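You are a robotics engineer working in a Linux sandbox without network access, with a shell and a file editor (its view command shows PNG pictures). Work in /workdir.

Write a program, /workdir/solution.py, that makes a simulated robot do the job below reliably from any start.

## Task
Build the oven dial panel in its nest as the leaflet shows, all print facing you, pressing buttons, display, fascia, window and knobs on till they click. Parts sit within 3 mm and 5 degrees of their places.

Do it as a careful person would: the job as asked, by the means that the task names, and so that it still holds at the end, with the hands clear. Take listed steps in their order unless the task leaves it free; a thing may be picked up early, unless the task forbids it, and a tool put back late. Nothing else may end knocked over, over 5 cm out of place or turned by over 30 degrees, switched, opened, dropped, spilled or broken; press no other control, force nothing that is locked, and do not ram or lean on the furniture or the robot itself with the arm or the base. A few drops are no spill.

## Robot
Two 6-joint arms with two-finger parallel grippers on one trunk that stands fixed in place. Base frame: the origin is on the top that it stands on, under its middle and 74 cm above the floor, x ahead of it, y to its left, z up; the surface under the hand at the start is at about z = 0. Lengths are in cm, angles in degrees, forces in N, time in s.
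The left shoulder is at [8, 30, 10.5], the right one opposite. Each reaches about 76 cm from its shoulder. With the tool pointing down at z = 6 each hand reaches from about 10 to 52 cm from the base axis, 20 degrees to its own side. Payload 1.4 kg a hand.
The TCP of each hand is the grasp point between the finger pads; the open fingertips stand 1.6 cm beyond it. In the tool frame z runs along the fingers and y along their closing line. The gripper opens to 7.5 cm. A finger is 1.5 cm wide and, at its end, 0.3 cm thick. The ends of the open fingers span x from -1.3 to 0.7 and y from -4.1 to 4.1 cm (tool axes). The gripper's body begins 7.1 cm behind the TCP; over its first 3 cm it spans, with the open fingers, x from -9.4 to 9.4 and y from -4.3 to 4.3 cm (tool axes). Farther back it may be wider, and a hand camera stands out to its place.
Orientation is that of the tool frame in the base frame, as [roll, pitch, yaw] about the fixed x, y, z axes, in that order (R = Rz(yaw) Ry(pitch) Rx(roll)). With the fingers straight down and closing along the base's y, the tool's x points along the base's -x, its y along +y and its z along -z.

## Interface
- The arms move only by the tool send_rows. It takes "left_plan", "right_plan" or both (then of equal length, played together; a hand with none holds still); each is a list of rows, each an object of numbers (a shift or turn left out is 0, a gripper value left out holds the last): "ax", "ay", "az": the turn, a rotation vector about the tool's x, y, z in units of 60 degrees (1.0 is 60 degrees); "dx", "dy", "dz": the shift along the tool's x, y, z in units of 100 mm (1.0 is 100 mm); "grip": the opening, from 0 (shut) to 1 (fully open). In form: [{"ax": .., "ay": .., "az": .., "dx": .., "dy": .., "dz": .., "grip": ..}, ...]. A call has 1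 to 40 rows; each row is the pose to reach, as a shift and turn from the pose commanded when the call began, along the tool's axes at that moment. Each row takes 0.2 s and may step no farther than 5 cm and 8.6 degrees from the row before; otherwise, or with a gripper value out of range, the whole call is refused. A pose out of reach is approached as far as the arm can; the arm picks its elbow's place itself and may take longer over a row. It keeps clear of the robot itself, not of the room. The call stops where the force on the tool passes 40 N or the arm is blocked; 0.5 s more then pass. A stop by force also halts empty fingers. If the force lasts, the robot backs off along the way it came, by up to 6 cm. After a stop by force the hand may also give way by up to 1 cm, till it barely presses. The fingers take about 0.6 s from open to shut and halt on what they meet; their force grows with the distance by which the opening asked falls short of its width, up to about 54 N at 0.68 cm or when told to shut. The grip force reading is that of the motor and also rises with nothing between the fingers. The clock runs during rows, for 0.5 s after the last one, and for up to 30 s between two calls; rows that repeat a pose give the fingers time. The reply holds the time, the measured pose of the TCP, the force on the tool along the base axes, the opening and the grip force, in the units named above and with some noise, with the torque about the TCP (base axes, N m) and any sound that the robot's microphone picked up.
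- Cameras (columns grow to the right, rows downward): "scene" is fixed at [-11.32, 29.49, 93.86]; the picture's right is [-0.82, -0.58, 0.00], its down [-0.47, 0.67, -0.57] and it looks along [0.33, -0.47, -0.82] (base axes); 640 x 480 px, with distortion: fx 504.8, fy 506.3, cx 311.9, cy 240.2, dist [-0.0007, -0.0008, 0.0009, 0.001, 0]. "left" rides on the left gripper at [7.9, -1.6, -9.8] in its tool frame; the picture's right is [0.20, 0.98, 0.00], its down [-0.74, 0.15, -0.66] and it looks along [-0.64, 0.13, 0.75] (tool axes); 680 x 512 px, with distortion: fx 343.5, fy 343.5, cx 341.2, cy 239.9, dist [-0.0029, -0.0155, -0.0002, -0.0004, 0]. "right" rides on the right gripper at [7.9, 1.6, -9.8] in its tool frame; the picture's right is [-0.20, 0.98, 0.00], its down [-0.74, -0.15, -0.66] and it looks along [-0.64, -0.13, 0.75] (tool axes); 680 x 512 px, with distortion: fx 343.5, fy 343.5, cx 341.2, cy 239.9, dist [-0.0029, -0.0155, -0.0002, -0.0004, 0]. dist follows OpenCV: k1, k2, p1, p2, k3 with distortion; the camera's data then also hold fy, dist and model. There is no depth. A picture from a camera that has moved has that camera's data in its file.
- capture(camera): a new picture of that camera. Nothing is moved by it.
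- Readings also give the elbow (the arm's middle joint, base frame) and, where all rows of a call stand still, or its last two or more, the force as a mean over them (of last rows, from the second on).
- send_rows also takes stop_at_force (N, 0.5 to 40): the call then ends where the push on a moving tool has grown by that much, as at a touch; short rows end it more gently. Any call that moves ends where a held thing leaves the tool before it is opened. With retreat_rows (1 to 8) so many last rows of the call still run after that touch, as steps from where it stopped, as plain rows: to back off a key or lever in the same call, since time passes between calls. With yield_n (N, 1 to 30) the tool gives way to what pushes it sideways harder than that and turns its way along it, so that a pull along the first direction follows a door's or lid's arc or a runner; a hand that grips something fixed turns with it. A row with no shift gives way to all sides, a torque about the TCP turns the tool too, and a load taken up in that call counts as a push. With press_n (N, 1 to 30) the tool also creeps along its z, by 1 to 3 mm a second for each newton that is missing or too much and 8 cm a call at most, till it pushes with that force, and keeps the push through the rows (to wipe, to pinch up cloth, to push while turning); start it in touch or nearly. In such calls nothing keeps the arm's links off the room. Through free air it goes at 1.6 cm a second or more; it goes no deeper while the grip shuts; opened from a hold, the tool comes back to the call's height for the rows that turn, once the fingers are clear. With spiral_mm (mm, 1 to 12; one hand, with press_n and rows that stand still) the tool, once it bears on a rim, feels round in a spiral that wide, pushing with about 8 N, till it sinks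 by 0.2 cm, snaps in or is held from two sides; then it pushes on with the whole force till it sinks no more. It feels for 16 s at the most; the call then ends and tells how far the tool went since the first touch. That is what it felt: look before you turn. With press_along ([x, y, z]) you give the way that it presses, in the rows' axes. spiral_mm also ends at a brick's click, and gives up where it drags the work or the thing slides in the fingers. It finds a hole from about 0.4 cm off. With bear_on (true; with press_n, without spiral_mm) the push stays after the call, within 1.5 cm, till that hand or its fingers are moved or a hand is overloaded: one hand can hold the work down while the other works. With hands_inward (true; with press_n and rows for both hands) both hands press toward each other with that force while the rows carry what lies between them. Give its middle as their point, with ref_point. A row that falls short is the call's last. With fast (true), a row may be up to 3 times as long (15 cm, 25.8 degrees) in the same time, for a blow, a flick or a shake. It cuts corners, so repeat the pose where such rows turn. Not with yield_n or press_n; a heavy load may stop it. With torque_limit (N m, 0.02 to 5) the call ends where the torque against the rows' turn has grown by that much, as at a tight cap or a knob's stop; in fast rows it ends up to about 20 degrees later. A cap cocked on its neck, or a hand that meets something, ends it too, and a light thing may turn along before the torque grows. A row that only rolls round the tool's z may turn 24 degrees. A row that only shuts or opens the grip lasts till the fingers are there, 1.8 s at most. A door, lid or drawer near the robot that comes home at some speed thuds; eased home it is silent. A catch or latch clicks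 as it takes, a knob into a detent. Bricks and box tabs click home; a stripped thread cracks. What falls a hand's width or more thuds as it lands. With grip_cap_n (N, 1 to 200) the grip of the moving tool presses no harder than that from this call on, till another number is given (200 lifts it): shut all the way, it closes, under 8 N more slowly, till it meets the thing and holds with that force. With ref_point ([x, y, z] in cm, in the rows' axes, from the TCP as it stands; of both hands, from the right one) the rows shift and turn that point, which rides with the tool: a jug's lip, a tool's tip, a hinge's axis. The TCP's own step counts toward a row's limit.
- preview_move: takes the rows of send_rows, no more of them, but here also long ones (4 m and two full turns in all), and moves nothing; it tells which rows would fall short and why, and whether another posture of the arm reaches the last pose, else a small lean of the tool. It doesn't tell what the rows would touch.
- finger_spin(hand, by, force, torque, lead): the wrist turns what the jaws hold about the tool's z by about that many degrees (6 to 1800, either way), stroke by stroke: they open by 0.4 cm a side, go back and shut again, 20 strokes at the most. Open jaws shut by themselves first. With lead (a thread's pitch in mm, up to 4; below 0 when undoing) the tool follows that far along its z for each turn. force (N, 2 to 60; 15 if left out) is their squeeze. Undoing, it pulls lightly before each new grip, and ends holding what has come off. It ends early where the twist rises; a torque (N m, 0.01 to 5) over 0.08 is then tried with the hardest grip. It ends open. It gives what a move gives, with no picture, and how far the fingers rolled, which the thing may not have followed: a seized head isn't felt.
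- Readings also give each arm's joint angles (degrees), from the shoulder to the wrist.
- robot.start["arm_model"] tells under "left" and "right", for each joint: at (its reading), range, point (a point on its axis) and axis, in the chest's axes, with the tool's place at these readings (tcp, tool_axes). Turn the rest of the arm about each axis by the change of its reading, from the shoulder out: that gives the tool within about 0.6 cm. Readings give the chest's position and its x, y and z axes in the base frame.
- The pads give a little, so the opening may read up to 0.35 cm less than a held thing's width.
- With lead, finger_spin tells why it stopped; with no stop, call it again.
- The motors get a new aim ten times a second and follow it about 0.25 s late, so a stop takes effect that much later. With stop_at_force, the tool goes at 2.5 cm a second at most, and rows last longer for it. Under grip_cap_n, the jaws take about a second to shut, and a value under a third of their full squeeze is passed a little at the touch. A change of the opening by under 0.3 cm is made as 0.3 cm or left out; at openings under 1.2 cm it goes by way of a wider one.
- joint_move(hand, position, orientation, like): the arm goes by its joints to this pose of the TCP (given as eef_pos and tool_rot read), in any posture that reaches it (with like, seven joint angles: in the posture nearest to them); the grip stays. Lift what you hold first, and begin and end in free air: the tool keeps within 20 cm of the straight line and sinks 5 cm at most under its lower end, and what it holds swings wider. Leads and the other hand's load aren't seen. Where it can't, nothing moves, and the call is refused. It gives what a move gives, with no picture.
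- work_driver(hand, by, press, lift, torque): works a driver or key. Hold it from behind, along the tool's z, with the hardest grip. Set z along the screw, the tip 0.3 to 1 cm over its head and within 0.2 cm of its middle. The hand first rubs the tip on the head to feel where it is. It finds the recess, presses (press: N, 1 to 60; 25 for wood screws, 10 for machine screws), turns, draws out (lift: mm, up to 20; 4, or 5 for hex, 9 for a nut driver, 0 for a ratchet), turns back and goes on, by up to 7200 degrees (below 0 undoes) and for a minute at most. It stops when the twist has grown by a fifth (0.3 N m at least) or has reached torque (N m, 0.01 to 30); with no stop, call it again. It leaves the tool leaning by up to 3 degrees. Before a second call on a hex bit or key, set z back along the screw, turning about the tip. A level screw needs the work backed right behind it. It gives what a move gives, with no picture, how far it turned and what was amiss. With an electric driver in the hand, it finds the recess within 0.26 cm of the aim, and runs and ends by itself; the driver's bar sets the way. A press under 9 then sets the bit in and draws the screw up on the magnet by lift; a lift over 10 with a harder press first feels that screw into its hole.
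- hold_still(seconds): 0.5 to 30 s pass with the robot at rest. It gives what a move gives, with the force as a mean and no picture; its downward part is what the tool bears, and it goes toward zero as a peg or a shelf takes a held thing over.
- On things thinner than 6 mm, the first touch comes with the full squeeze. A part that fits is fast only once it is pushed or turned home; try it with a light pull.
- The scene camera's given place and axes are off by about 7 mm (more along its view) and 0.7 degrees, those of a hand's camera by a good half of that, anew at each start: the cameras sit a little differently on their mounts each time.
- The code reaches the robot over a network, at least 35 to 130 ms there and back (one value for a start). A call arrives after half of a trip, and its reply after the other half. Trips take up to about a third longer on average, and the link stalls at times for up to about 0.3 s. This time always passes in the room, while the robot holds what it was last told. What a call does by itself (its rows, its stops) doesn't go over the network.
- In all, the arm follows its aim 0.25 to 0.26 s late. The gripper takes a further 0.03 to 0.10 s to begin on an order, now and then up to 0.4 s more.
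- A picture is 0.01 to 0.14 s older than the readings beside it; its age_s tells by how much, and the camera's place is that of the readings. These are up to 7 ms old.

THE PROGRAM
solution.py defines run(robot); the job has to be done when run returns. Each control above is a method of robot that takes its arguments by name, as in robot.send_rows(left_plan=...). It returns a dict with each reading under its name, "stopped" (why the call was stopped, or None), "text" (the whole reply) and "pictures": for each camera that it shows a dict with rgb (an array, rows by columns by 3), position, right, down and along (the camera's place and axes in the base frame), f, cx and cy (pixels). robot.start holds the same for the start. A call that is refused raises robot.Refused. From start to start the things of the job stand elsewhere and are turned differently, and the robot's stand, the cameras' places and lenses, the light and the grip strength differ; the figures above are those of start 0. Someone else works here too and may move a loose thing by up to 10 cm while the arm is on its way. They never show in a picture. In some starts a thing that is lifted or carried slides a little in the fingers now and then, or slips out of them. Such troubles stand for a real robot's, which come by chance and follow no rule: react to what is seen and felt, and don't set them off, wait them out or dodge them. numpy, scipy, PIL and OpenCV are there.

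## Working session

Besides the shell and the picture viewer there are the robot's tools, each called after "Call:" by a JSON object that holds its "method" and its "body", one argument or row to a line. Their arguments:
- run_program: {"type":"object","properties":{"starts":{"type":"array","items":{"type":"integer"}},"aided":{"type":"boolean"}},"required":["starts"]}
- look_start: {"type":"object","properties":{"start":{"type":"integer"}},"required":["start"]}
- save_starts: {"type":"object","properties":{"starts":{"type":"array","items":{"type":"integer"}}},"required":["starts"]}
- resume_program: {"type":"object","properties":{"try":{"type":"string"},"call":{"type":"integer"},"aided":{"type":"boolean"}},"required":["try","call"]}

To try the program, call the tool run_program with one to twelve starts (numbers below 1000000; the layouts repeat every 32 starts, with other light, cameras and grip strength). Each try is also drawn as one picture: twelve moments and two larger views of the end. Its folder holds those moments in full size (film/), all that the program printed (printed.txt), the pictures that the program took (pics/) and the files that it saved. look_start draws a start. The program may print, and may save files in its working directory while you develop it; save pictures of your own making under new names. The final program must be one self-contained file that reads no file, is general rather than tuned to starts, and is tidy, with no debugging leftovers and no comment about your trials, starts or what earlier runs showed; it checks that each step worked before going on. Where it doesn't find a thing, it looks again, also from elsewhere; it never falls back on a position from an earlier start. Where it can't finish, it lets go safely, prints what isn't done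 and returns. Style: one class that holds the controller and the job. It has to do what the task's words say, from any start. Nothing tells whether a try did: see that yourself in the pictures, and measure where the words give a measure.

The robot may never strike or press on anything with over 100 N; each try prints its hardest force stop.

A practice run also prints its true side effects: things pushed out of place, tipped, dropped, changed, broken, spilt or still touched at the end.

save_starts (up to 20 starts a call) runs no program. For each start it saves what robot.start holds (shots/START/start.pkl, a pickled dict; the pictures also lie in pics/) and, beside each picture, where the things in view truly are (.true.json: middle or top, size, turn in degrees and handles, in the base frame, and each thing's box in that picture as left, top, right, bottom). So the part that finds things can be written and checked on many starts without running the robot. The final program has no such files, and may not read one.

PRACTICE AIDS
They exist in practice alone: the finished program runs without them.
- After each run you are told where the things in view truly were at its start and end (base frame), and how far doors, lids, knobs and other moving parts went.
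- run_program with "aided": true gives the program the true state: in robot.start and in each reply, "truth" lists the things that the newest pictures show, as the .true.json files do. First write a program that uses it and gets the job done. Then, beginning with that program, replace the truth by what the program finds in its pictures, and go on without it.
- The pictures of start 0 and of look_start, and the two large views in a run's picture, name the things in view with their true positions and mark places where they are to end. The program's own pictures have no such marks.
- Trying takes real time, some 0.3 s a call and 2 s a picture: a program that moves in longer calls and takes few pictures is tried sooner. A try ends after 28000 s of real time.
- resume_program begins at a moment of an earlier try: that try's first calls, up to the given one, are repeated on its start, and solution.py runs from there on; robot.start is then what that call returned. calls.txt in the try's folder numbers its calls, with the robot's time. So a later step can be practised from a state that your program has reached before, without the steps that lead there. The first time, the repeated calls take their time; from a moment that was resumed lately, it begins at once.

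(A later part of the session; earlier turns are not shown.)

```bash
cd /workdir && cat src/d_vision.py src/e_map.py
```

```text
# ---------------------------------------------------------------- measuring in a picture

def project(view, points):
    """Pixels of points given in the camera's frame; NaN for those far outside the view."""
    depth = np.where(points[..., 2] > 0.5, points[..., 2], np.nan)
    x, y = points[..., 0] / depth, points[..., 1] / depth
    r2 = x * x + y * y
    r2 = np.where(r2 < 3.0, r2, np.nan)
    k1, k2, p1, p2, k3 = view.dist
    radial = 1 + r2 * (k1 + r2 * (k2 + r2 * k3))
    return np.stack([view.cx + view.fx * (x * radial + 2 * p1 * x * y + p2 * (r2 + 2 * x * x)),
                     view.cy + view.fy * (y * radial + p1 * (r2 + 2 * y * y) + 2 * p2 * x * y)], -1)


def sample(image, pixels, how=cv2.INTER_LINEAR):
    return cv2.remap(image, np.nan_to_num(pixels, nan=-9.0).astype(np.float32), None, how)


def tone(rgb):
    """Colour as (a third of log brightness, red against green, blue against green)."""
    red, green, blue = np.moveaxis(np.log(np.asarray(rgb, np.float32) + 14), -1, 0)
    return np.stack([(red + green + blue) / 9, red - green, blue - green], -1)


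def make_view(picture, gains):
    """A picture, balanced so that the table top has its usual colour."""
    rgb = picture["rgb"].astype(np.float32)
    few = rgb[::4, ::4].reshape(-1, 3)
    _, red, blue = tone(few).T
    table = few[(red < -0.17) & (red > -0.55) & (blue > 0.03) & (blue < 0.36) & (few[:, 1] > 75)]
    if len(table) > 600:
        gains = np.array(TABLE) / np.median(table, axis=0)
    rgb = cv2.GaussianBlur(rgb * np.float32(gains), (0, 0), 0.6)
    return Record(rgb=rgb, gains=gains, free=np.ones(rgb.shape[:2], np.uint8), fx=picture["f"],
                  fy=picture.get("fy", picture["f"]), cx=picture["cx"], cy=picture["cy"],
                  dist=np.asarray(picture.get("dist", np.zeros(5)), float))


def find_edges(view, seen, pose, reach, free):
    """For each sample, the steps in colour that lie within `reach` pixels across its edge."""
    pixels = project(view, apply(pose, seen.points))
    along = project(view, apply(pose, seen.points + 0.01 * seen.along)) - pixels
    normals = unit(along)[:, ::-1] * [1, -1]
    across = project(view, apply(pose, seen.points + 0.01 * seen.across)) - pixels
    normals *= np.sign(np.sum(normals * across, 1, keepdims=True))
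    usable = np.flatnonzero(np.isfinite(normals).all(1) & (sample(free, pixels[None], cv2.INTER_NEAREST)[0] > 0))
    if len(usable) < 4:
        return None
    pixels, normals = pixels[usable], normals[usable]
    step = 0.5 if reach < 6 else 1.0
    offsets, gap = np.arange(-reach - 2, reach + 2.01, step), int(1 / step)
    line = pixels[:, None] + normals[:, None] * offsets[None, :, None]
    profile = sum(sample(view.rgb, line + k * normals[:, None, ::-1] * [1, -1]) for k in (-1, 0, 1)) / 3
    slope = np.linalg.norm(profile[:, 3 * gap:-gap] - profile[:, gap:-3 * gap], axis=2)
    tones, offsets = tone(profile), offsets[2 * gap:-2 * gap]
    before, after = tones[:, :-4 * gap], tones[:, 4 * gap:]
    inner, outer = tone(seen.inner[usable])[:, None], tone(seen.outer[usable])[:, None]
    wanted = np.where(np.isnan(outer), (before + after) / 2, outer) - inner
    agreement = np.nan_to_num(np.sum(unit(after - before) * unit(wanted), 2), nan=1.0)
    agreement = np.clip(np.where(np.isnan(outer[..., 0]), agreement * 5, agreement * 2 - 0.3), 0, 1)
    left, middle, right = slope[:, :-2], slope[:, 1:-1], slope[:, 2:]
    peak = (middle > left) & (middle >= right)
    peak &= sample(free, line[:, 2 * gap + 1:-2 * gap - 1], cv2.INTER_NEAREST) > 0
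    strength = peak * agreement[:, 1:-1] * middle ** 2 / (middle ** 2 + 14.0 ** 2)
    place = offsets[1:-1] + step * 0.5 * (left - right) / np.minimum(left - 2 * middle + right, -1e-6)
    best = np.argsort(-strength, 1)[:, :4]
    return Record(usable=usable, points=seen.points[usable], pixels=pixels, normals=normals,
                  place=np.take_along_axis(np.where(peak, place, 0), best, 1),
                  strength=np.take_along_axis(strength, best, 1))


def match(view, found, pose, width):
    """Distance from each sample to its likeliest step, and that step's weight."""
    moved_by = np.sum((project(view, apply(pose, found.points)) - found.pixels) * found.normals, 1)
    gaps = found.place - np.nan_to_num(moved_by, nan=99.0)[:, None]
    weights = found.strength / (1 + (gaps / width) ** 2) ** 2
    rows, best = np.arange(len(gaps)), weights.argmax(1)
    return gaps[rows, best], weights[rows, best]


def slopes(view, found, pose):
    """Pixels that each sample moves across its edge per unit twist of the shape."""
    points = apply(pose, found.points)
    gain = found.normals * [view.fx, view.fy] / points[:, 2:]
    push = np.column_stack([gain, -np.sum(gain * points[:, :2], 1) / points[:, 2]]) @ pose[:3, :3]
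    return np.hstack([push, np.radians(np.cross(found.points, push))])


def fit(view, shape, guess, doubt, reaches=(10, 5, 3), free=None, start=None):
    """The shape's pose in the camera's frame, from a guess and its covariance `doubt`.

    The result also holds the covariance, and the share and number of samples that lie on an edge.
    """
    free = view.free if free is None else free
    pose, prior = guess if start is None else start, np.linalg.inv(doubt)
    for reach in reaches:
        seen = visible_edges(shape, inverse(pose)[:3, 3])
        found = find_edges(view, seen, pose, reach, free) if len(seen.index) else None
        if found is None:
            return Record(pose=guess, doubt=doubt, share=0.0, count=0.0, information=np.zeros((6, 6)))
        for width in reach * np.array([0.8, 0.6, 0.45, 0.35, 0.3]):
            gaps, weights = match(view, found, pose, width)
            slope = slopes(view, found, pose)
            weighted = slope.T * weights / max(1.0, width / 2) ** 2
            information = weighted @ slope
            pull = weighted @ gaps - prior @ to_twist(inverse(guess) @ pose)
            pose = pose @ to_pose(np.linalg.solve(information + prior, pull))
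    weights = match(view, found, pose, 1.6)[1]
    return Record(pose=pose, doubt=np.linalg.inv(information + prior), information=information,
                  share=weights.mean(), count=weights.sum(), found=found, seen=seen)


def fit_widely(view, shape, guess, doubt, free=None):
    """As fit, but tried from enough starts to cover the doubt."""
    points = visible_edges(shape, inverse(guess)[:3, 3]).points
    pixels = project(view, apply(guess, points))
    shown = sample(view.free, pixels[None], cv2.INTER_NEAREST)[0] > 0 if len(points) else []
    if np.sum(shown) < 4:
        return fit(view, shape, guess, doubt, free=free)
    root = np.linalg.cholesky(doubt)
    moves = [(project(view, apply(guess @ to_pose(0.01 * twist), points)) - pixels)[shown].ravel() for twist in root.T]
    ways, sizes, _ = np.linalg.svd(np.nan_to_num(moves) / (0.01 * np.sqrt(np.sum(shown))), full_matrices=False)
    steps = [np.arange(-n, n + 1) * 14 / max(size, 1.0)
             for size, most in zip(sizes, (4, 3, 1)) for n in [min(most, int(size / 6))]]
    starts = [guess @ to_pose(root @ ways[:, :3] @ step) for step in product(*steps)]
    if len(starts) > 3:
        starts = sorted(starts, key=lambda start: -fit(view, shape, guess, doubt, (10,), free, start).count)[:3]
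    reaches = (12, 6, 3) if sizes[0] > 2.5 else (7, 4, 3)
    return max((fit(view, shape, guess, doubt, reaches, free, start) for start in starts), key=lambda f: f.count)


def polish(view, shape, guess, doubt, best):
    """Nudges a fit by a few pixels each way that the doubt allows, in case it has caught on a wrong edge."""
    root = np.linalg.cholesky(doubt)
    if best.count > 4:
        _, sizes, ways = np.linalg.svd(slopes(view, best.found, best.pose) @ root, full_matrices=False)
        for size, way in zip(sizes / np.sqrt(len(best.found.points)), ways):
            for nudge in (-2.5, 2.5) if size > 1 else ():
                other = fit(view, shape, guess, doubt, (5, 3), start=best.pose @ to_pose(root @ way * nudge / size))
                best = other if other.count > 1.03 * best.count else best
    return best


def box_corners(kind, margin=0.0):
    x, y = kind.length / 2 + margin, kind.width / 2 + margin
    return np.array(list(product((-x, x), (-y, y), (kind.low, kind.high))))


def likeness(tones, colours):
    """How near tones come to one of the colours; hue counts more than saturation."""
    best = 0.0
    for light, *chroma in tone(colours):
        (red, blue), strength = unit(np.add(chroma, 1e-4)), np.hypot(*chroma)
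        scales = [[1 / 0.15, 0, 0], np.divide([0, red, blue], 0.16 + 0.17 * strength), np.divide([0, -blue, red], 0.16)]
        gaps = (tones - np.float32([light, *chroma])) @ np.float32(scales).T
        best = np.maximum(best, np.exp(-0.5 * np.sum(gaps ** 2, -1)))
    return best


def spot(view, camera, kind, free):
    """Level poses, with scores, where a thing's colours fill its outline and the ground shows round it.

    `free` is 0 where not to look, and 2 on what the thing may lie on.
    """
    scale = np.clip(10 / kind.width, 1.5, 5.0)
    x, y = np.meshgrid(np.arange(max(camera[0, 3] - 55, -5), 72, 1 / scale),
                       np.arange(camera[1, 3] - 55, camera[1, 3] + 55, 1 / scale))
    level = np.full(x.shape, kind.raised[0] - kind.low + kind.face)
    pixels = project(view, apply(inverse(camera), np.dstack([x, y, level])))
    free, tones = sample(free, pixels, cv2.INTER_NEAREST), tone(sample(view.rgb, pixels))
    body = likeness(tones, kind.colours)
    ground = np.maximum(likeness(tones, [TABLE]), np.where(free == 2, 1.0, 0.45) * (1 - body))
    layers = [ground - 0.35, body - 0.25] + ([likeness(tones, kind.core[2]) - 0.25] if kind.core else [])
    size = int((np.hypot(kind.length, kind.width) / 2 + 2) * scale)
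    u, v = np.meshgrid(*[np.arange(-size, size + 1) / scale] * 2)
    yaws, scores = [0] if kind.round else np.arange(0, 180, 5 if kind.length > 10 else 15), []
    for yaw in np.radians(yaws):
        along, across = abs(u * np.cos(yaw) + v * np.sin(yaw)), abs(v * np.cos(yaw) - u * np.sin(yaw))
        out = np.maximum(along - kind.length / 2, across - kind.width / 2)
        out = np.hypot(u, v) - kind.width / 2 if kind.round else out
        core = (along < kind.core[0] / 2) & (across < kind.core[1] / 2) if kind.core else np.False_
        zones = (out > 0.4) & (out < 1.4), (out < 0) & ~core, core
        means = [cv2.filter2D(np.float32(layer * (free > 0)), -1, np.float32(zone / zone.sum()),
                              borderType=cv2.BORDER_CONSTANT) for layer, zone in zip(layers, zones)]
        scores.append(np.prod(np.maximum(means, 0), 0) ** (1 / len(means)) / 0.7)
    best, which, found = np.max(scores, 0), np.argmax(scores, 0), []
    for _ in range(3):
        i = np.unravel_index(best.argmax(), best.shape)
        if best[i] > 0.25:
            found.append((best[i], shift(x[i], y[i], kind.raised[0] - kind.low) @ turn(Z, yaws[which[i]])))
        best[np.hypot(x - x[i], y - y[i]) < max(kind.width, 1.5)] = 0
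    return found


# The outlines of a finger (y from its pad outward), of the two carriages and of the gripper's body.
FINGER = np.array([[0.7, 2.4, -7.4], [0.7, 2.4, -5.16], [-5.15, 0.2, -3.68], [0.7, 0.0, -7.4], [-5.15, 0.2, -7.4],
                   [0.68, 0.76, -1.25], [0.68, 0.0, -1.25], [-2.95, 0.0, -1.25]])
FINGER_END = np.array([[0.68, 0.76, -1.25], [0.68, 0.0, -1.25], [-2.95, 0.0, -1.25], [0.68, 0.38, 0.95],
                       [0.7, 0.12, 1.4], [0.7, 0.0, 1.4], [0.33, 0.03, 1.6], [-0.75, 0.0, 1.2]])
CARRIAGES = (np.array(list(product((-3.0, 1.1), (-3.7, 2.4), (-9.5, -6.6)))),
             np.array(list(product((-9.0, -2.0), (-3.7, 2.4), (-9.5, -6.6)))))
BODY = np.array(list(product((-9.0, 0.5), (-4.6, 4.6), (-14.0, -7.2))))


def cover(view, free, points, margin, value=0):
    """Fills the convex outline of points in the camera's frame."""
    if points[:, 2].max() < 1:
        return
    pixels = points[:, :2] / np.maximum(points[:, 2:], 0.3) * [view.fx, view.fy] + [view.cx, view.cy]
    exact = project(view, points)
    hull = cv2.convexHull(np.where(np.isnan(exact), pixels, exact).round().astype(np.int32))
    cv2.fillConvexPoly(free, hull, value)
    cv2.polylines(free, [hull], True, value, 2 * margin + 1)


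def cover_gripper(view, hand, mount, opening, margin=3):
    """Marks the pixels that the gripper fills; `mount` is the camera's pose in the tool's frame."""
    near = 1 if hand == "left" else -1
    pieces = [(FINGER, 1), (FINGER, -1), (FINGER_END, 1), (FINGER_END, -1), (CARRIAGES[0], near),
              (CARRIAGES[1], -near)]
    for points, side in pieces:
        cover(view, view.free, apply(inverse(mount), (points + [0, opening / 2, 0]) * [1, side, 1]), margin)
    cover(view, view.free, apply(inverse(mount), BODY), margin)



# ---------------------------------------------------------------- the controller and the job

HANDS = ("left", "right")
HOME = np.array([0.0, 25.0, 75.0, 80.0, 0.0, 0.0])
OFFSETS = spread(0.8, 0.8, 1.4, 2.8, 1.6, 2.5)
DRIFT = spread(0.2, 0.3, 0.3, 0.5, 0.35, 0.3)
BACKLASH = np.array([0.19, 0.0, 0.0, 0.1, 0.07, 0.0])  # between a joint's reading and its link
PLAY = np.array([0.29, 0.1, 0.52, 0.44, 0.39, 0.37])  # by which friction holds a joint short of its command
STIFFNESS = np.radians([80.0, 80.0, 80.0, 10.0, 10.0, 10.0])  # N m a degree
TIPS, FOREMOST = np.array([0.0, 0.0, 1.2]), np.array([0.3, 0.0, 1.6])
SWEEPS = (((8, 72, 85, -26, 90), (-55, -25, 5, 35, 65)), ((8, 72, 85, 26, -90), (-85, -60, -35, -10, 15, 40)),
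          ((10, 65, 85, 0, 0), (-80, -55, -30, -5, 20, 45, 70)))
SEARCH = ((0, 0), (0, 0), (0.14, 0), (-0.14, 0), (0, 0.12), (0, -0.12), (0.28, 0), (-0.28, 0),
          *product((0.17, -0.17), repeat=2))
ROW_UNITS = dict(dx=10, dy=10, dz=10, ax=60, ay=60, az=60)
FIXTURES = [*block(circle(-2, 0, 17, 8), 0, 90, ANY, show="").solids,
            *(block(circle(*at[:2], 12, 8), 0, 16, ANY, show="").solids[0] for at in SHOULDER.values()),
            *(bulk(*at[:2], 8, 21, 0, 0.6).solids[0] for at in SHOULDER.values())]
LOW_THINGS = bulk(0, 0, 400, 400, -9, 2.0).solids  # what may lie anywhere on the table


def cheapest(options):
    return min(filter(None, options), key=lambda option: option.cost, default=None)


class Hitch(Exception):
    """Something didn't go as planned."""


class PanelBuilder:
    """Finds the parts, keeps track of them and of the arms' true places, and builds the panel.

    One Kalman filter holds the pose of each thing and the errors of each arm's readings: offsets of
    the joints, a drift of them that changes with the posture, and a shift of the whole arm.
    """

    def __init__(self, robot):
        self.robot, self.reply = robot, robot.start
        self.things = [Record(name=name, kind=kind, shape=kind.shape, stance=kind.stances[0], pose=None, seat=None,
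                              hint=None, last=None, moves=0) for name, kind in KINDS.items() for _ in range(kind.count)]
        for i, thing in enumerate(self.things):
            thing.slot = slice(30 + 6 * i, 36 + 6 * i)
        self.named = {thing.name: thing for thing in self.things}
        self.nest, self.board = self.named["nest"], self.named["board"]
        self.nest.seat = np.eye(4)
        self.steps, self.snapped, self.unheard, self.refuted = list(STEPS), False, [], []
        self.doubt = np.zeros((self.things[-1].slot.stop,) * 2)
        self.arms = [self.make_arm(hand, 15 * i) for i, hand in enumerate(HANDS)]

    def make_arm(self, hand, first):
        aim = read_tool(self.reply, hand)
        q, mount = joints_for(hand, aim), inverse(aim) @ read_camera(self.reply["pictures"][hand])
        arm = Record(hand=hand, aim=aim, command=q, joints=q, links=q, seen_at=q, slack=np.zeros((2, 6)),
                     given_mount=mount, mount=mount, gains=np.ones(3), errors=np.zeros(15),
                     slot=slice(first, first + 15), drift=slice(first + 6, first + 12),
                     opening=self.reply[hand + "_gripper_width"], grip=1.0, held=None, parked=True, adrift=False)
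        # The errors nearly cancel at the tool's home.
        mix = np.eye(15)
        mix[12:, :6] = -(adjoint(shift(*-tool_pose(hand, HOME)[:3, 3])) @ joint_twists(joint_frames(hand, HOME)))[:3]
        self.doubt[arm.slot, arm.slot] = mix @ block_diag(OFFSETS, DRIFT, spread(0.4, 0.4, 0.4)) @ mix.T
        return arm

    # ------------------------------------------------------------ knowing where things are

    def known(self, *but):
        return [thing for thing in self.things if thing.pose is not None and all(thing is not other for other in but)]

    def loose(self, *but):
        return [thing for thing in self.known(*but) if thing.kind.grips and thing.seat is None]

    @staticmethod
    def frames(arm, links):
        """The true frames of the joints and the tool at these readings."""
        base = shift(*arm.errors[12:])
        return [base @ frame for frame in joint_frames(arm.hand, links + arm.errors[:6] + arm.errors[6:12])]

    def tool(self, arm, links=None):
        return self.frames(arm, arm.links if links is None else links)[-1]

    @staticmethod
    def links_for(arm, pose, margin=3.0):
        """The readings at which the tool truly has this pose, or None if it is out of reach."""
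        q = joints_for(arm.hand, shift(*-arm.errors[12:]) @ pose)
        q = None if q is None else q - arm.errors[:6] - arm.errors[6:12]
        return q if q is not None and np.all((q > JOINT_LOW + margin) & (q < JOINT_HIGH - margin)) else None

    def camera(self, shot):
        return self.tool(shot.arm, shot.links) @ shot.arm.mount

    def make_shot(self, arm, picture):
        joints = joints_for(arm.hand, read_camera(picture) @ inverse(arm.given_mount))
        view = make_view(picture, arm.gains)
        arm.gains = view.gains
        cover_gripper(view, arm.hand, arm.mount, arm.opening)
        return Record(arm=arm, view=view, links=np.clip(arm.links, joints - BACKLASH, joints + BACKLASH))

    def find_mount(self, arm, picture):
        """Measures where the camera truly sits, from the outline of the open fingers."""
        guess = inverse(arm.given_mount)
        lever = adjoint(arm.given_mount)
        result = fit_widely(make_view(picture, arm.gains), finger_shape(arm.opening), guess,
                            lever @ spread(0.22, 0.22, 0.42, 0.3, 0.3, 0.3) @ lever.T)
        arm.mount = inverse(result.pose)
        return result.share

    def attend(self, shot):
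        """Lets the arm's drift change with the posture of this shot."""
        arm = shot.arm
        keep = np.exp(-np.linalg.norm(shot.links - arm.seen_at) / 40)
        arm.seen_at = shot.links
        arm.errors[6:12] *= keep
        self.doubt[arm.drift] *= keep
        self.doubt[:, arm.drift] *= keep
        self.doubt[arm.drift, arm.drift] += (1 - keep ** 2) * DRIFT

    def relation(self, arm, links, thing):
        """How the filter's errors move a thing relative to the hand, in the thing's frame."""
        slope = np.zeros((6, len(self.doubt)))
        slope[:, thing.slot] = np.eye(6)
        twists = joint_twists(self.frames(arm, links))
        slope[:, arm.slot] = -np.hstack([twists, twists, np.eye(6, 3)])
        return adjoint(inverse(thing.pose)) @ slope

    def expect(self, shot, thing):
        slope = self.relation(shot.arm, shot.links, thing)
        doubt = slope @ self.doubt @ slope.T + spread(0.015, 0.015, 0.03, 0.2, 0.1, 0.05)
        return Record(pose=inverse(self.camera(shot)) @ thing.pose, slope=slope, doubt=doubt)

    def learn(self, expected, result):
        """Updates the filter with a fit. The samples of a fit err together, so they count for less."""
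        prior, information = np.linalg.inv(expected.doubt), result.information / 4
        pull = (prior + result.information) @ to_twist(inverse(expected.pose) @ result.pose) / 4
        after = np.linalg.inv(prior + information)
        gain = self.doubt @ expected.slope.T @ prior
        step = gain @ after @ pull
        self.doubt -= gain @ (expected.doubt - after) @ gain.T
        self.doubt = (self.doubt + self.doubt.T) / 2
        for arm in self.arms:
            arm.errors += step[arm.slot]
        for thing in self.known():
            thing.pose = thing.pose @ to_pose(adjoint(inverse(thing.pose)) @ step[thing.slot])

    def put(self, thing, pose, doubt, base=None):
        """Starts a thing's record afresh; its doubt is counted from its base, if it has one."""
        self.doubt[thing.slot] = self.doubt[base.slot] if base else 0
        self.doubt[:, thing.slot] = self.doubt[:, base.slot] if base else 0
        thing.pose = pose
        self.loosen(thing, doubt)

    def loosen(self, thing, doubt):
        self.doubt[thing.slot, thing.slot] += adjoint(thing.pose) @ doubt @ adjoint(thing.pose).T

    def measure(self, shot, thing):
        """Fits a thing where it is expected. True if it is there, False if not, None if it can't be seen."""
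        expected = self.expect(shot, thing)
        result = fit_widely(shot.view, thing.shape, expected.pose, expected.doubt)
        if 0.25 < result.share < 0.75:
            result = polish(shot.view, thing.shape, expected.pose, expected.doubt, result)
        thing.result = result  # DEV
        if result.count < result.share * 25 or not result.count:
            return None
        if result.share < 0.42:
            return False
        self.learn(expected, result)
        return True

    def seek(self, shot, thing, pose, wide):
        """Fits a thing within about `wide` of a pose, either way round. The filter stays as it is."""
        kind, camera, trials = thing.kind, self.camera(shot), []
        yaw = 0.1 if kind.round else 4.0 if kind.length > 10 else 10.0
        own = spread(wide * (1.5 if kind.length > 10 else 1.0), wide, kind.raised[1], *kind.leans, yaw)
        for flip, lean in product((0, 180)[:1 + kind.keyed], (0, -22, 22) if kind.leans[0] > 10 else (0,)):
            trial = Record(pose=pose @ turn(Z, flip) @ turn(X, lean), slot=thing.slot)
            if thing.name in ("nest", "rest") and trial.pose[0, 1] < 0:  # these face the robot
                continue
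            slope = self.relation(shot.arm, shot.links, trial)[:, :30]
            slope[:2] = 0
            guess, doubt = inverse(camera) @ trial.pose, own + slope @ self.doubt[:30, :30] @ slope.T
            trials.append((guess, doubt, fit_widely(shot.view, thing.shape, guess, doubt)))
        best = max(trials, key=lambda trial: trial[2].count)
        return polish(shot.view, thing.shape, *best) if best[2].share > 0.3 else best[2]

    def ground(self, x, y):
        """The height of what a part would stand on at this place."""
        heights = np.arange(0.025, 2, 0.05)
        solids = self.obstacles(*(thing for thing in self.things if thing.name not in GROUND))
        inside = distances(np.column_stack([np.tile([x, y], (len(heights), 1)), heights]), solids) < 0
        return heights[inside].max(initial=-0.025) + 0.025

    def accept(self, shot, thing, result):
        """Enters a fit as the thing's new place: flat on the ground if that fits as well."""
        kind, seen = thing.kind, self.camera(shot) @ result.pose @ inverse(thing.stance)
        lever, (x, y) = adjoint(inverse(thing.stance)), seen[:2, 3]
        yaw = 0.1 if kind.round and lean_of(thing.stance) < 45 else 40
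        flat = self.ground(x, y) if kind.length < 10 else 0.0, 0.03, np.divide(kind.leans, 15)
        for height, rise, leans in (flat, (*kind.raised, kind.leans))[not kind.flat:]:
            self.put(thing, shift(x, y, height) @ turn(Z, yaw_of(seen)) @ thing.stance,
                     lever @ spread(20, 20, rise, *leans, yaw) @ lever.T)
            expected = self.expect(shot, thing)
            again = fit(shot.view, thing.shape, expected.pose, expected.doubt, (6, 4, 3), start=result.pose)
            if again.count > 0.85 * result.count:
                break
        self.learn(expected, again)

    def unclaimed(self, shot, kind):
        """Where to look for a kind of thing in a shot: not on known things, but for those that it may lie on."""
        free, eye = np.ones_like(shot.view.free), inverse(self.camera(shot))
        for other in self.known():
            corners = np.maximum(apply(other.pose, box_corners(other.kind)), [-999, -999, 0])
            cover(shot.view, free, apply(eye, corners), 0, 2 * (other.name in kind.lies_on))
        return free * shot.view.free

    def find(self, thing, shots):
        """Searches shots for a thing whose place is unknown."""
        kind, best = thing.kind, Record(score=0.0, rank=0.0)
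        best.colour = best.share = 0  # DEV
        spots = [(colour, pose, shot) for shot in shots
                 for colour, pose in spot(shot.view, self.camera(shot), kind, self.unclaimed(shot, kind))]
        for colour, pose, shot in sorted(spots, key=lambda s: -s[0])[:14]:
            trust = 0.4 ** sum(name == thing.name and np.hypot(*(at - pose[:2, 3])) < 1.5 for name, at in self.refuted)
            if colour * trust > best.rank:
                result = self.seek(shot, thing, pose, 0.3 + kind.length / 20)
                score = colour * result.share ** 2
                if score * trust > best.rank:
                    best = Record(score=score, rank=score * trust, shot=shot, result=result)
                    best.colour, best.share = colour, result.share  # DEV
        thing.best = best  # DEV
        thing.hint = (self.camera(best.shot) @ best.result.pose)[:3, 3] if best.score else None
        if best.score > 0.17:
            self.attend(best.shot)
            self.accept(best.shot, thing, best.result)
            for shot in shots:
                if shot is not best.shot:
                    self.attend(shot)
                    self.measure(shot, thing)

    def find_leaflet(self, thing, shots):
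        """Searches for the leaflet by its lower part: paper inside its edges, the table outside."""
        kind, lean = thing.kind, turn(X, 60)
        rim = [((x, 0), (0, -1)) for x in np.linspace(-17, 17, 12)]
        rim += [((side * kind.length / 2, y), (side, 0)) for side in (-1, 1) for y in (1, 3, 5, 7)]
        offsets = np.array([-2.2, -1.2, -0.4, 0.4, 1.2, 2.2])
        points = np.array([(*(np.array(at) + offset * np.array(out)), 0) for at, out in rim for offset in offsets])
        points = np.maximum(apply(lean, points), [-999, -999, 0])
        poses = np.array([shift(x, y) @ turn(Z, yaw) for x in np.arange(14, 32) + self.nest.pose[0, 3] - 4
                          for y in np.arange(-15, 15.1, 1.2) + self.nest.pose[1, 3] for yaw in range(-108, -71, 3)])
        points, scores = points @ poses[:, :3, :3].transpose(0, 2, 1) + poses[:, None, :3, 3], 0
        for shot in shots:
            tones = tone(shot.view.rgb)
            paper = np.float32((likeness(tones, kind.colours) - likeness(tones, [TABLE])) * shot.view.free)
            seen = sample(paper, project(shot.view, apply(inverse(self.camera(shot)), points)))
            scores = scores - seen @ np.sign(np.tile(offsets, len(rim)))
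        thing.best = Record(colour=scores.max() / 100, share=0)  # DEV
        if scores.max() > 20:
            self.put(thing, poses[scores.argmax()] @ lean @ shift(y=kind.width / 2), np.zeros((6, 6)))
```

```bash
cd /workdir && cat src/f_move.py src/g_plan.py
```

```text
    # ------------------------------------------------------------ moving

    def note(self, arm, reply):
        arm.joints = joints_for(arm.hand, read_tool(reply, arm.hand))
        arm.links = np.clip(arm.links, arm.joints - BACKLASH, arm.joints + BACKLASH)
        arm.opening = reply[arm.hand + "_gripper_width"]
        self.reply = reply
        self.snapped |= any(line.startswith("heard") and ("snap" in line or "click" in line)
                            for line in reply["text"].splitlines())

    def send(self, arm, rows, opening=None):
        """Plays a list of joint commands."""
        if opening is not None:
            arm.grip = float(np.clip(opening / 7.5, 0, 1))
        for first in range(0, len(rows), 40):
            batch = rows[first:first + 40]
            plan = [{key: float(value / size) for (key, size), value in
                     zip(ROW_UNITS.items(), to_twist(inverse(arm.aim) @ tool_pose(arm.hand, q)))} for q in batch]
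            reply = self.robot.send_rows(**{arm.hand + "_plan": [{**row, "grip": arm.grip} for row in plan]})
            for q in batch:
                arm.links = np.clip(arm.links, q - 1.0, q + 1.0)
            self.note(arm, reply)
            arm.command = arm.joints if reply["stopped"] else batch[-1]
            arm.aim = tool_pose(arm.hand, arm.command)
            arm.adrift |= bool(reply["stopped"])
            if arm.held and arm.opening < arm.held.squeezed - 0.45:
                thing, arm.held = arm.held, None
                thing.last = apply(self.tool(arm), thing.grasp[:3, 3]) * [1, 1, 0]
                raise Hitch("the %s slipped out of the fingers" % thing.name)
            if reply["stopped"]:
                raise Hitch("the arm was stopped: " + str(reply["stopped"]))

    @staticmethod
    def between(start, goal):
        """Joint commands from one posture to another, in steps that a row may take."""
        move = goal - start
        way = np.abs(move) @ [0.9, 0.9, 0.8, 0.42, 0.3, 0.08]
        angle = np.abs([move[0], move[1:4].sum(), move[4], move[5]]).sum()
        return list(np.linspace(start, goal, int(max(way / 4.0, angle / 8.0)) + 2)[1:])

    def lead(self, arm, way):
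        """By how much commands have to run ahead for the joints to move this way."""
        radius = np.hypot(*(joint_frames(arm.hand, arm.joints)[3][:2, 3] - SHOULDER[arm.hand][:2]))
        play = PLAY + BACKLASH + np.array([0, 0.0165 * radius, 0, 0, 0, 0]) + np.where(way > 0, *arm.slack)
        return np.sign(way) * play

    def resync(self, arm):
        """After a stop the commanded pose is known only roughly; a move by joints sets it exactly."""
        reply = self.robot.joint_move(hand=arm.hand, position=arm.aim[:3, 3].tolist(),
                                      orientation=Rotation.from_matrix(arm.aim[:3, :3]).as_euler("xyz", True).tolist(),
                                      like=self.reply[arm.hand + "_joint angles"])
        self.note(arm, reply)
        arm.adrift = False

    def glide(self, arm, goal, step=0.6):
        """Moves the tool along a straight line."""
        start = self.tool(arm)
        twist = to_twist(inverse(start) @ goal)
        count = int(max(np.linalg.norm(twist[:3]) / step, np.linalg.norm(twist[3:]) / 4)) + 1
        path = [self.links_for(arm, start @ to_pose(twist * (i + 1) / count), 0.5) for i in range(count)]
        if any(links is None for links in path):
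            raise Hitch("a straight move is out of reach")
        moving, lead = abs(path[-1] - arm.links) > 0.08, self.lead(arm, path[-1] - arm.links)
        rows = [np.where(moving, links + lead, arm.joints) for links in path]
        self.send(arm, self.between(arm.command, rows[0]) + rows[1:] + rows[-1:])

    def settle(self, arm, goal, point, half_length, tolerance):
        """Brings a point of the tool to its place by small moves of as few joints as will do; returns their number."""
        weights = np.array([1, 1, 0.5, 0.04, 0.04, max(0.02, np.radians(half_length))])
        for moves in range(8):
            frames = self.frames(arm, arm.links)
            at = apply(frames[-1], point)
            error = weights * np.append(apply(goal, point) - at, to_twist(goal @ inverse(frames[-1]))[3:])
            if np.linalg.norm(error) < tolerance:
                break
            slope, options = weights[:, None] * (adjoint(shift(*-at)) @ joint_twists(frames)), []
            for moving in map(np.array, list(product((False, True), repeat=6))[1:]):
                move = np.linalg.lstsq(slope * moving, error, rcond=1e-6)[0]
                left = np.sum((slope @ move - error) ** 2) + np.sum((0.09 * slope * moving) ** 2)
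                options.append((left, move, moving))
            _, move, moving = min(options, key=lambda option: option[0])
            wanted = arm.links + move
            command = np.where(moving, wanted + self.lead(arm, move), arm.joints)
            self.send(arm, self.between(arm.command, command) + [command])
            # A joint that fell short gets more lead next time, and one that overshot gets less.
            short = moving * np.sign(move) * (wanted + np.sign(move) * BACKLASH - arm.joints)
            arm.slack = np.clip(arm.slack + np.array([move > 0, move < 0]) * np.clip(0.6 * short, -0.2, 0.3), -0.3, 0.8)
        return moves

    def push(self, arm, goal, point, force):
        """Commands a pose of the tool, and beyond it as far as gives this force at a point of the tool."""
        links = self.links_for(arm, goal, 0.5)
        if links is None:
            raise Hitch("a push is out of reach")
        frames = self.frames(arm, links)
        slope = (adjoint(shift(*-apply(frames[-1], point))) @ joint_twists(frames))[:3]
        beyond = np.degrees(slope.T @ force / 100) / STIFFNESS
        command = links + beyond + self.lead(arm, beyond) * np.minimum(abs(beyond), 1)
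        self.send(arm, list(np.linspace(arm.command, command, 4)[1:]) + [command] * 2)

    def ease(self, arm):
        """Takes the push off. What remains of it bends the arm a little."""
        self.send(arm, list(np.linspace(arm.command, arm.joints, 4)[1:]) + [arm.joints])
        self.send(arm, [arm.joints] * 2)
        self.doubt[arm.drift, arm.drift] += DRIFT / 3

    def set_fingers(self, arm, opening):
        self.send(arm, [arm.command] * 4, opening)

    def hand_points(self, opening):
        """Points on the outside of the gripper and wrist, in the tool's frame."""
        finger = np.array([[0.33, 0.03, 1.6], [0.33, 0.2, 1.55], [-0.75, 0.03, 1.2], [-0.75, 0.25, 1.2], [0.7, 0.03, 1.35],
                           [0.7, 0.38, 0.95], [0.7, 0.55, 0], [-1.3, 0.3, 0.6], [-1.9, 0.03, -0.1], [-1.9, 0.4, -0.1],
                           [0.7, 0.76, -1.25], [-3, 0.3, -1.25], [0.7, 1.6, -3.2], [-5.15, 0.3, -3.7], [0.7, 2.4, -5.2],
                           [-8, 2.4, -6.6], [-3, 2.4, -6.6]]) + [0, opening / 2, 0]
        body = [*product((-9.4, -4, 1), (-4.6, 0, 4.6), (-7.1,)), *product((6.5, 9.5), (-4, 4), (-8.3,)),
                *product((11,), (-4, 4), (-10.1,)),
                *product((-8.5, 0), (-4, 4), (-14, -21, -27)), (-12, 0, -19), (-12, 0, -25)]
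        return np.vstack([finger, finger * [1, -1, 1], body])

    @staticmethod
    def outline_points(kind):
        """Points round the foot of a thing, in its own frame."""
        if kind.round:
            return np.column_stack([circle(0, 0, kind.width, 8), np.full(8, kind.low)])
        xs = np.linspace(-kind.length / 2, kind.length / 2, int(kind.length / 2) + 2)
        return np.array(list(product(xs, (-kind.width / 2, 0, kind.width / 2), (kind.low,))))

    def obstacles(self, *but):
        solids = list(FIXTURES)
        for thing in self.known(*but):
            solids += moved(plain(thing.kind.shape), thing.pose).solids
        return solids

    @staticmethod
    def clearance(poses, points, solids):
        """The least distance of points, carried to each of the poses, from the table and the solids."""
        poses = np.reshape(poses, (-1, 4, 4))
        points = points @ poses[:, :3, :3].transpose(0, 2, 1) + poses[:, None, :3, 3]
        return np.array([min(distances(some, solids).min(), some[:, 2].min()) for some in points])

    def raised(self, arm, links, height):
        """A posture with the tool higher, and drawn in where that is out of reach."""
        pose = self.tool(arm, links)
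        inward = unit(np.append(SHOULDER[arm.hand][:2] - pose[:2, 3], 0))
        options = (self.links_for(arm, shift(*(height * (Z + back * inward))) @ pose) for back in (0, 0.5, 1, 2))
        return next((option for option in options if option is not None), links)

    def routes(self, arm, start, goal, clear):
        """Postures to pass on the way from one to another: direct, higher, and then by ever wider detours."""
        yield []
        for height in (3, 7):
            yield [self.raised(arm, start, height), self.raised(arm, goal, height)]
        chance = np.random.default_rng(0)
        for width in np.linspace(0.2, 1.5, 400):
            up, down = (self.raised(arm, q, chance.uniform(1, 7)) for q in (start, goal))
            shares = np.sort(chance.uniform(0, 1, (chance.integers(1, 3), 1)), 0)
            noise = width * (chance.normal(0, 1, (len(shares), 6)) * [10, 20, 20, 12, 12, 40] - [0, 20, 0, 0, 0, 0])
            noise[:, 3] -= noise[:, 1] + noise[:, 2]
            vias = np.clip(up + shares * (down - up) + noise, np.maximum(JOINT_LOW + 3, [-180, -30, 25, -90, -90, -180]),
                           np.minimum(JOINT_HIGH - 3, 140))
            if all(map(clear, vias)):
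                yield [up, *vias, down]

    def travel(self, arm, goal, opening=None):
        """Goes to a posture by the first route that keeps clear of everything."""
        for other in self.arms:
            if other is not arm and not other.parked:
                self.park(other)
        if arm.adrift:
            self.resync(arm)
        points = self.hand_points(arm.opening if opening is None else max(opening, arm.opening))
        if arm.held:
            points = np.vstack([points, apply(arm.held.grasp, self.outline_points(arm.held.kind))])
        solids, start, best = self.obstacles() + LOW_THINGS, arm.command, (-np.inf, None)
        ends = np.array([self.tool(arm, q) for q in (start, goal)])
        tight = self.clearance(ends, points, solids)
        for route in self.routes(arm, start, goal, lambda q: self.clearance(self.tool(arm, q), points, solids)[0] > 3):
            rows = [q for a, b in zip([start] + route, route + [goal]) for q in self.between(a, b) + [b]]
            poses = np.array([self.tool(arm, q) for q in rows])
            away = np.linalg.norm(poses[:, None, :3, 3] - ends[:, :3, 3], axis=2)
            spare = (self.clearance(poses, points, solids) - np.minimum(3, (tight - 0.4 + away / 5).min(1))).min()
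            best = max(best, (spare, rows), key=lambda option: option[0])
            if spare > 0:
                break
        if best[0] < -1.5:
            raise Hitch("no clear route")
        arm.parked, arm.slack = False, arm.slack / 2
        self.spare = best[0]  # DEV
        self.send(arm, best[1] + [goal], opening)

    def park(self, arm):
        side = 1 if arm.hand == "left" else -1
        others = [other for other in self.arms if other is not arm]
        was, others[0].parked = others[0].parked, True
        self.travel(arm, np.array([40.0 * side, -10, 88, 85, 0, 0]))
        arm.parked, others[0].parked = True, was

    # ------------------------------------------------------------ looking

    def shoot(self, arm):
        shot = self.make_shot(arm, self.robot.capture(camera=arm.hand)["pictures"][arm.hand])
        self.attend(shot)
        return shot

    @staticmethod
    def blanked(view, kind, pose):
        """The view's usable pixels, less those that a thing hides; its pose is in the camera's frame."""
        outline = circle(0, 0, kind.width, 12) if kind.round else rectangle(0, 0, kind.length, kind.width)
        free = np.ones_like(view.free)
        cover(view, free, apply(pose, [(x, y, z) for x, y in outline for z in (kind.low, min(kind.high, 1.1))]), 3)
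        if kind.opening:
            cover(view, free, apply(pose, [(x, y, 0) for x, y in rectangle(0, 0, *kind.opening) * 0.9]), 0, 1)
        return free * view.free

    def look(self, arm):
        """Takes a picture and lets the landmarks in it tell where the hand is."""
        shot = self.shoot(arm)
        view = shot.view
        if arm.held:
            self.measure_held(shot)
            view.free = self.blanked(view, arm.held.kind, inverse(arm.mount) @ arm.held.grasp)
        free, eye = view.free, inverse(self.camera(shot))
        for thing in self.loose():
            view.free = self.blanked(view, thing.kind, eye @ thing.pose)
        marks = [thing for thing in self.known() if thing.name in GROUND or thing is self.board and thing.seat is not None]
        shot.shows = [thing.name for thing in marks if self.measure(shot, thing)]
        view.free = free
        return shot

    @staticmethod
    def measure_held(shot):
        """Measures how the part sits in the fingers, and whether it has slid there."""
        arm, thing = shot.arm, shot.arm.held
        guess = inverse(arm.mount) @ thing.taken
        result = fit_widely(shot.view, thing.shape, guess, thing.taken_doubt)
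        slid = polish(shot.view, thing.shape, guess, thing.slid_doubt,
                      fit_widely(shot.view, thing.shape, guess, thing.slid_doubt))
        thing.result, thing.slid = result, slid  # DEV
        if slid.share > 0.4 and slid.count > 1.15 * result.count + 3:
            thing.taken = thing.grasp = arm.mount @ slid.pose
        elif result.share > 0.3:
            thing.grasp = arm.mount @ result.pose

    def sweep(self, posture, azimuths):
        """Pictures of the table from high above, with each arm in turn."""
        shots = []
        for arm in self.arms:
            side = np.array([1, 1, 1, 1, 1, 1] if arm.hand == "right" else [-1, 1, 1, 1, -1, -1])
            for azimuth in azimuths:
                goal = side * [azimuth, *posture]
                arm.parked = False
                self.send(arm, self.between(arm.command, goal) + [goal] * 2, 0.0)
                shots.append(self.shoot(arm))
            self.park(arm)
        return shots

    def look_closer(self, point):
        """A picture of a place on the table from near by, or None if no arm gets there."""
        solids, points = self.obstacles(), self.hand_points(0.0)
        for arm in sorted(self.arms, key=lambda arm: np.linalg.norm(SHOULDER[arm.hand] - point)):
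            azimuth = yaw_of(np.outer(point - SHOULDER[arm.hand], X))
            for lean, roll, back in product((0, 15, 30, 45), (90, -90, 0), (11, 16)):
                pose = shift(*point) @ turn(Z, azimuth) @ turn(Y, -lean) @ turn(Z, roll) @ DOWN @ shift(z=-back)
                links = self.links_for(arm, pose)
                if links is not None and self.clearance(pose, points, solids)[0] > 3:
                    self.travel(arm, links, 0.0)
                    return self.look(arm)
        return None

    def missing(self):
        return [thing for thing in self.things if thing.pose is None]

    def survey(self):
        """Finds afresh all that isn't in the panel, looking from more places while something is missing."""
        shots = []
        for posture, azimuths in SWEEPS:
            for arm in self.arms:
                if not arm.parked and self.nest.pose is not None:
                    self.park(arm)
            shots += self.sweep(posture, azimuths)
            if len(shots) == 2 * len(azimuths):
                for thing in self.known(self.named["leaflet"]):
                    if thing.seat is None:
                        thing.last, thing.pose = thing.pose[:3, 3], None
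                for shot in shots if self.nest.pose is not None else ():
                    self.attend(shot)
                    self.measure(shot, self.nest)
            for thing in self.missing():
                if thing is self.nest or self.nest.pose is not None:
                    (self.find_leaflet if thing.name == "leaflet" else self.find)(thing, shots)
            for thing in self.missing():
                for point in (thing.hint, thing.last):
                    closer = thing.pose is None and point is not None and self.look_closer(point)
                    if closer:
                        shots.append(closer)
                        self.find(thing, [closer])
            if not self.missing():
                return

    # ------------------------------------------------------------ choosing how to take and place a part

    def seat_of(self, step):
        """Where a step's part belongs. The fascia has to fit both the plate and the board's buttons."""
        board = self.nest.pose if self.board.seat is None else self.board.pose @ inverse(self.board.seat)
        share = 1.0 if step.base == "board" else 0.5 if step.name == "fascia" else 0.0
        return self.nest.pose @ to_pose(share * to_twist(inverse(self.nest.pose) @ board)) @ step.seat

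    def hover_height(self, thing, step):
        """How far above its seat a part is clear of the panel."""
        top = max(other.seat[2, 3] + other.kind.high for other in self.things if other.seat is not None)
        over = top + 1.0 - step.seat[2, 3] - thing.kind.low if thing.kind.length > 10 else 0
        return max(over, thing.kind.entry + 2.0)

    def best_turn(self, arm, thing, pose, grip, solids, room=1.5, step=15, lift=3.0):
        """The cheapest of a thing's equal poses at which an arm can hold it so, with its cost, or None."""
        points, best = np.vstack([self.hand_points(min(grip.width + more, 7.5)) for more in (0, room)]), None
        for yaw in range(0, 360, step if thing.kind.round else 360 if thing.kind.keyed else 180):
            tool = pose @ turn(Z, yaw) @ grip.pose
            links = self.links_for(arm, tool)
            if links is None or self.links_for(arm, shift(z=lift) @ tool) is None:
                continue
            gap = min(distances(apply(shift(z=up) @ tool, points), solids).min() for up in (0, 1.5, 3))
            lowest = apply(tool, points)[:, 2].min()
            if gap < 0.03 or lowest < -0.25:
                continue
            cost = (3 * max(0, 0.5 - gap) + 4 * max(0, 0.1 - lowest) + max(0, 55 - links[2]) / 20
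                    + max(0, links[2] - 130) / 15 + max(0, abs(links[5]) - 100) / 15 + abs(links[5]) / 400
                    + (lean_of(tool @ DOWN) / 40) ** 2)
            if best is None or cost < best.cost:
                best = Record(arm=arm, grip=grip, pose=pose, turn=turn(Z, yaw), cost=cost)
        return best

    def picks(self, thing):
        solids = self.obstacles(thing)
        found = (self.best_turn(arm, thing, thing.pose, grip, solids)
                 for arm, grip in product(self.arms, thing.kind.grips))
        return sorted(filter(None, found), key=lambda pick: pick.cost + pick.grip.cost)

    def seatings(self, thing, step):
        """The ways to hold a part at its seat, by arm and grip."""
        solids = self.obstacles(thing, *self.on_nest())
        found = (self.best_turn(arm, thing, self.seat_of(step), grip, solids, 0.5, 90, self.hover_height(thing, step))
                 for arm, grip in product(self.arms, thing.kind.grips) if grip.tilt <= 15 and not grip.skew)
        return list(filter(None, found))

    def direct(self, thing, pose, seatings):
        """The cheapest way to take a part from a pose and seat it with the same grip, or None."""
        solids, options = self.obstacles(thing), []
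        for place in seatings:
            pick = self.best_turn(place.arm, thing, pose, place.grip, solids)
            if pick:
                options.append(Record(thing=thing, pick=pick, place=place, seats=True,
                                      cost=pick.cost + place.cost + 2 * place.grip.cost))
        return cheapest(options)

    def free_spots(self, thing, near):
        """Places on the bare table with room round them, those nearest to some points first."""
        kind, (x, y) = thing.kind, self.nest.pose[:2, 3]
        poses = [shift(x + dx, y + dy) @ turn(Z, yaw) for dx in range(-15, 19, 3) for dy in range(-39, 40, 3)
                 for yaw in ([0] if kind.round else range(0, 360, 30))]
        poses.sort(key=lambda pose: sum(np.sum((pose[:2, 3] - at[:2]) ** 2) for at in near))
        solids, points = self.obstacles(thing), self.outline_points(kind) * [1, 1, 0] + [0, 0, 0.15]
        solids = [planes[abs(planes[:, 2]) < 0.9] for planes in solids]
        return (pose for pose in poses if distances(apply(pose, points), solids).min() > 3.0)

    def detour(self, thing, picks):
        """The cheapest way to set a part down where it can then be taken for its seat, or None."""
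        if not picks:
            return None
        seatings = self.seatings(thing, next(step for step in self.steps if step.name == thing.name))
        near = [SHOULDER[way.arm.hand] + 22 * X for way in (cheapest(seatings), picks[0]) if way]
        solids, options, resting = self.obstacles(thing), [], thing.kind.stances[0]
        for ground in islice(self.free_spots(thing, near), 400):
            for pick, stance in product(picks[:6], (resting, shift(z=-thing.kind.low))):
                place = self.best_turn(pick.arm, thing, ground @ stance, pick.grip, solids, 1.0, 30)
                if place:
                    onward = self.direct(thing, ground @ resting, seatings)
                    cost = 2 + 4 * thing.moves + pick.cost + pick.grip.cost + place.cost + (onward.cost if onward else 99)
                    options.append(Record(thing=thing, pick=pick, place=place, seats=False, cost=cost))
                    break
            if sum(option.cost < 99 for option in options) >= (4 if thing.kind.round else 20):
                break
        return cheapest(options)

    def near(self, thing, margin, above=-1.0):
        """The loose parts whose foot comes within a margin of a thing's outline and is higher than its own."""
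        kind = thing.kind
        solids = moved(bulk(0, 0, kind.length + 2 * margin, kind.width + 2 * margin, kind.low + above, 20),
                       thing.pose).solids
        return [other for other in self.loose(thing)
                if distances(apply(other.pose, self.outline_points(other.kind)), solids).min() < 0]

    def on_nest(self):
        return self.near(self.nest, 0.8)

    def plan(self, step):
        """What to do next for a step: seat its part, or set it or what is in the way down elsewhere."""
        parts = [thing for thing in self.loose() if thing.name == step.name]
        if not parts:
            raise Hitch("the %s wasn't found" % step.name)
        ways = [self.detour(other, self.picks(other)) for thing in self.on_nest() or parts if thing.kind.length > 10
                for other in self.near(thing, 0.0, 0.5)]
        if not any(ways):
            ways = [self.detour(thing, self.picks(thing)) for thing in self.on_nest()]
        if not any(ways):
            ways = [self.direct(thing, thing.pose, self.seatings(thing, step)) for thing in parts]
            if not any(way and way.cost < 4 for way in ways):
                ways += [self.detour(thing, self.picks(thing)) for thing in parts]
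        if not any(ways):
            ways = [self.detour(other, self.picks(other)) for other in self.near(parts[0], 3.0)]
        if not any(ways):
            raise Hitch("there is no way to take the %s" % step.name)
        return cheapest(ways)
```

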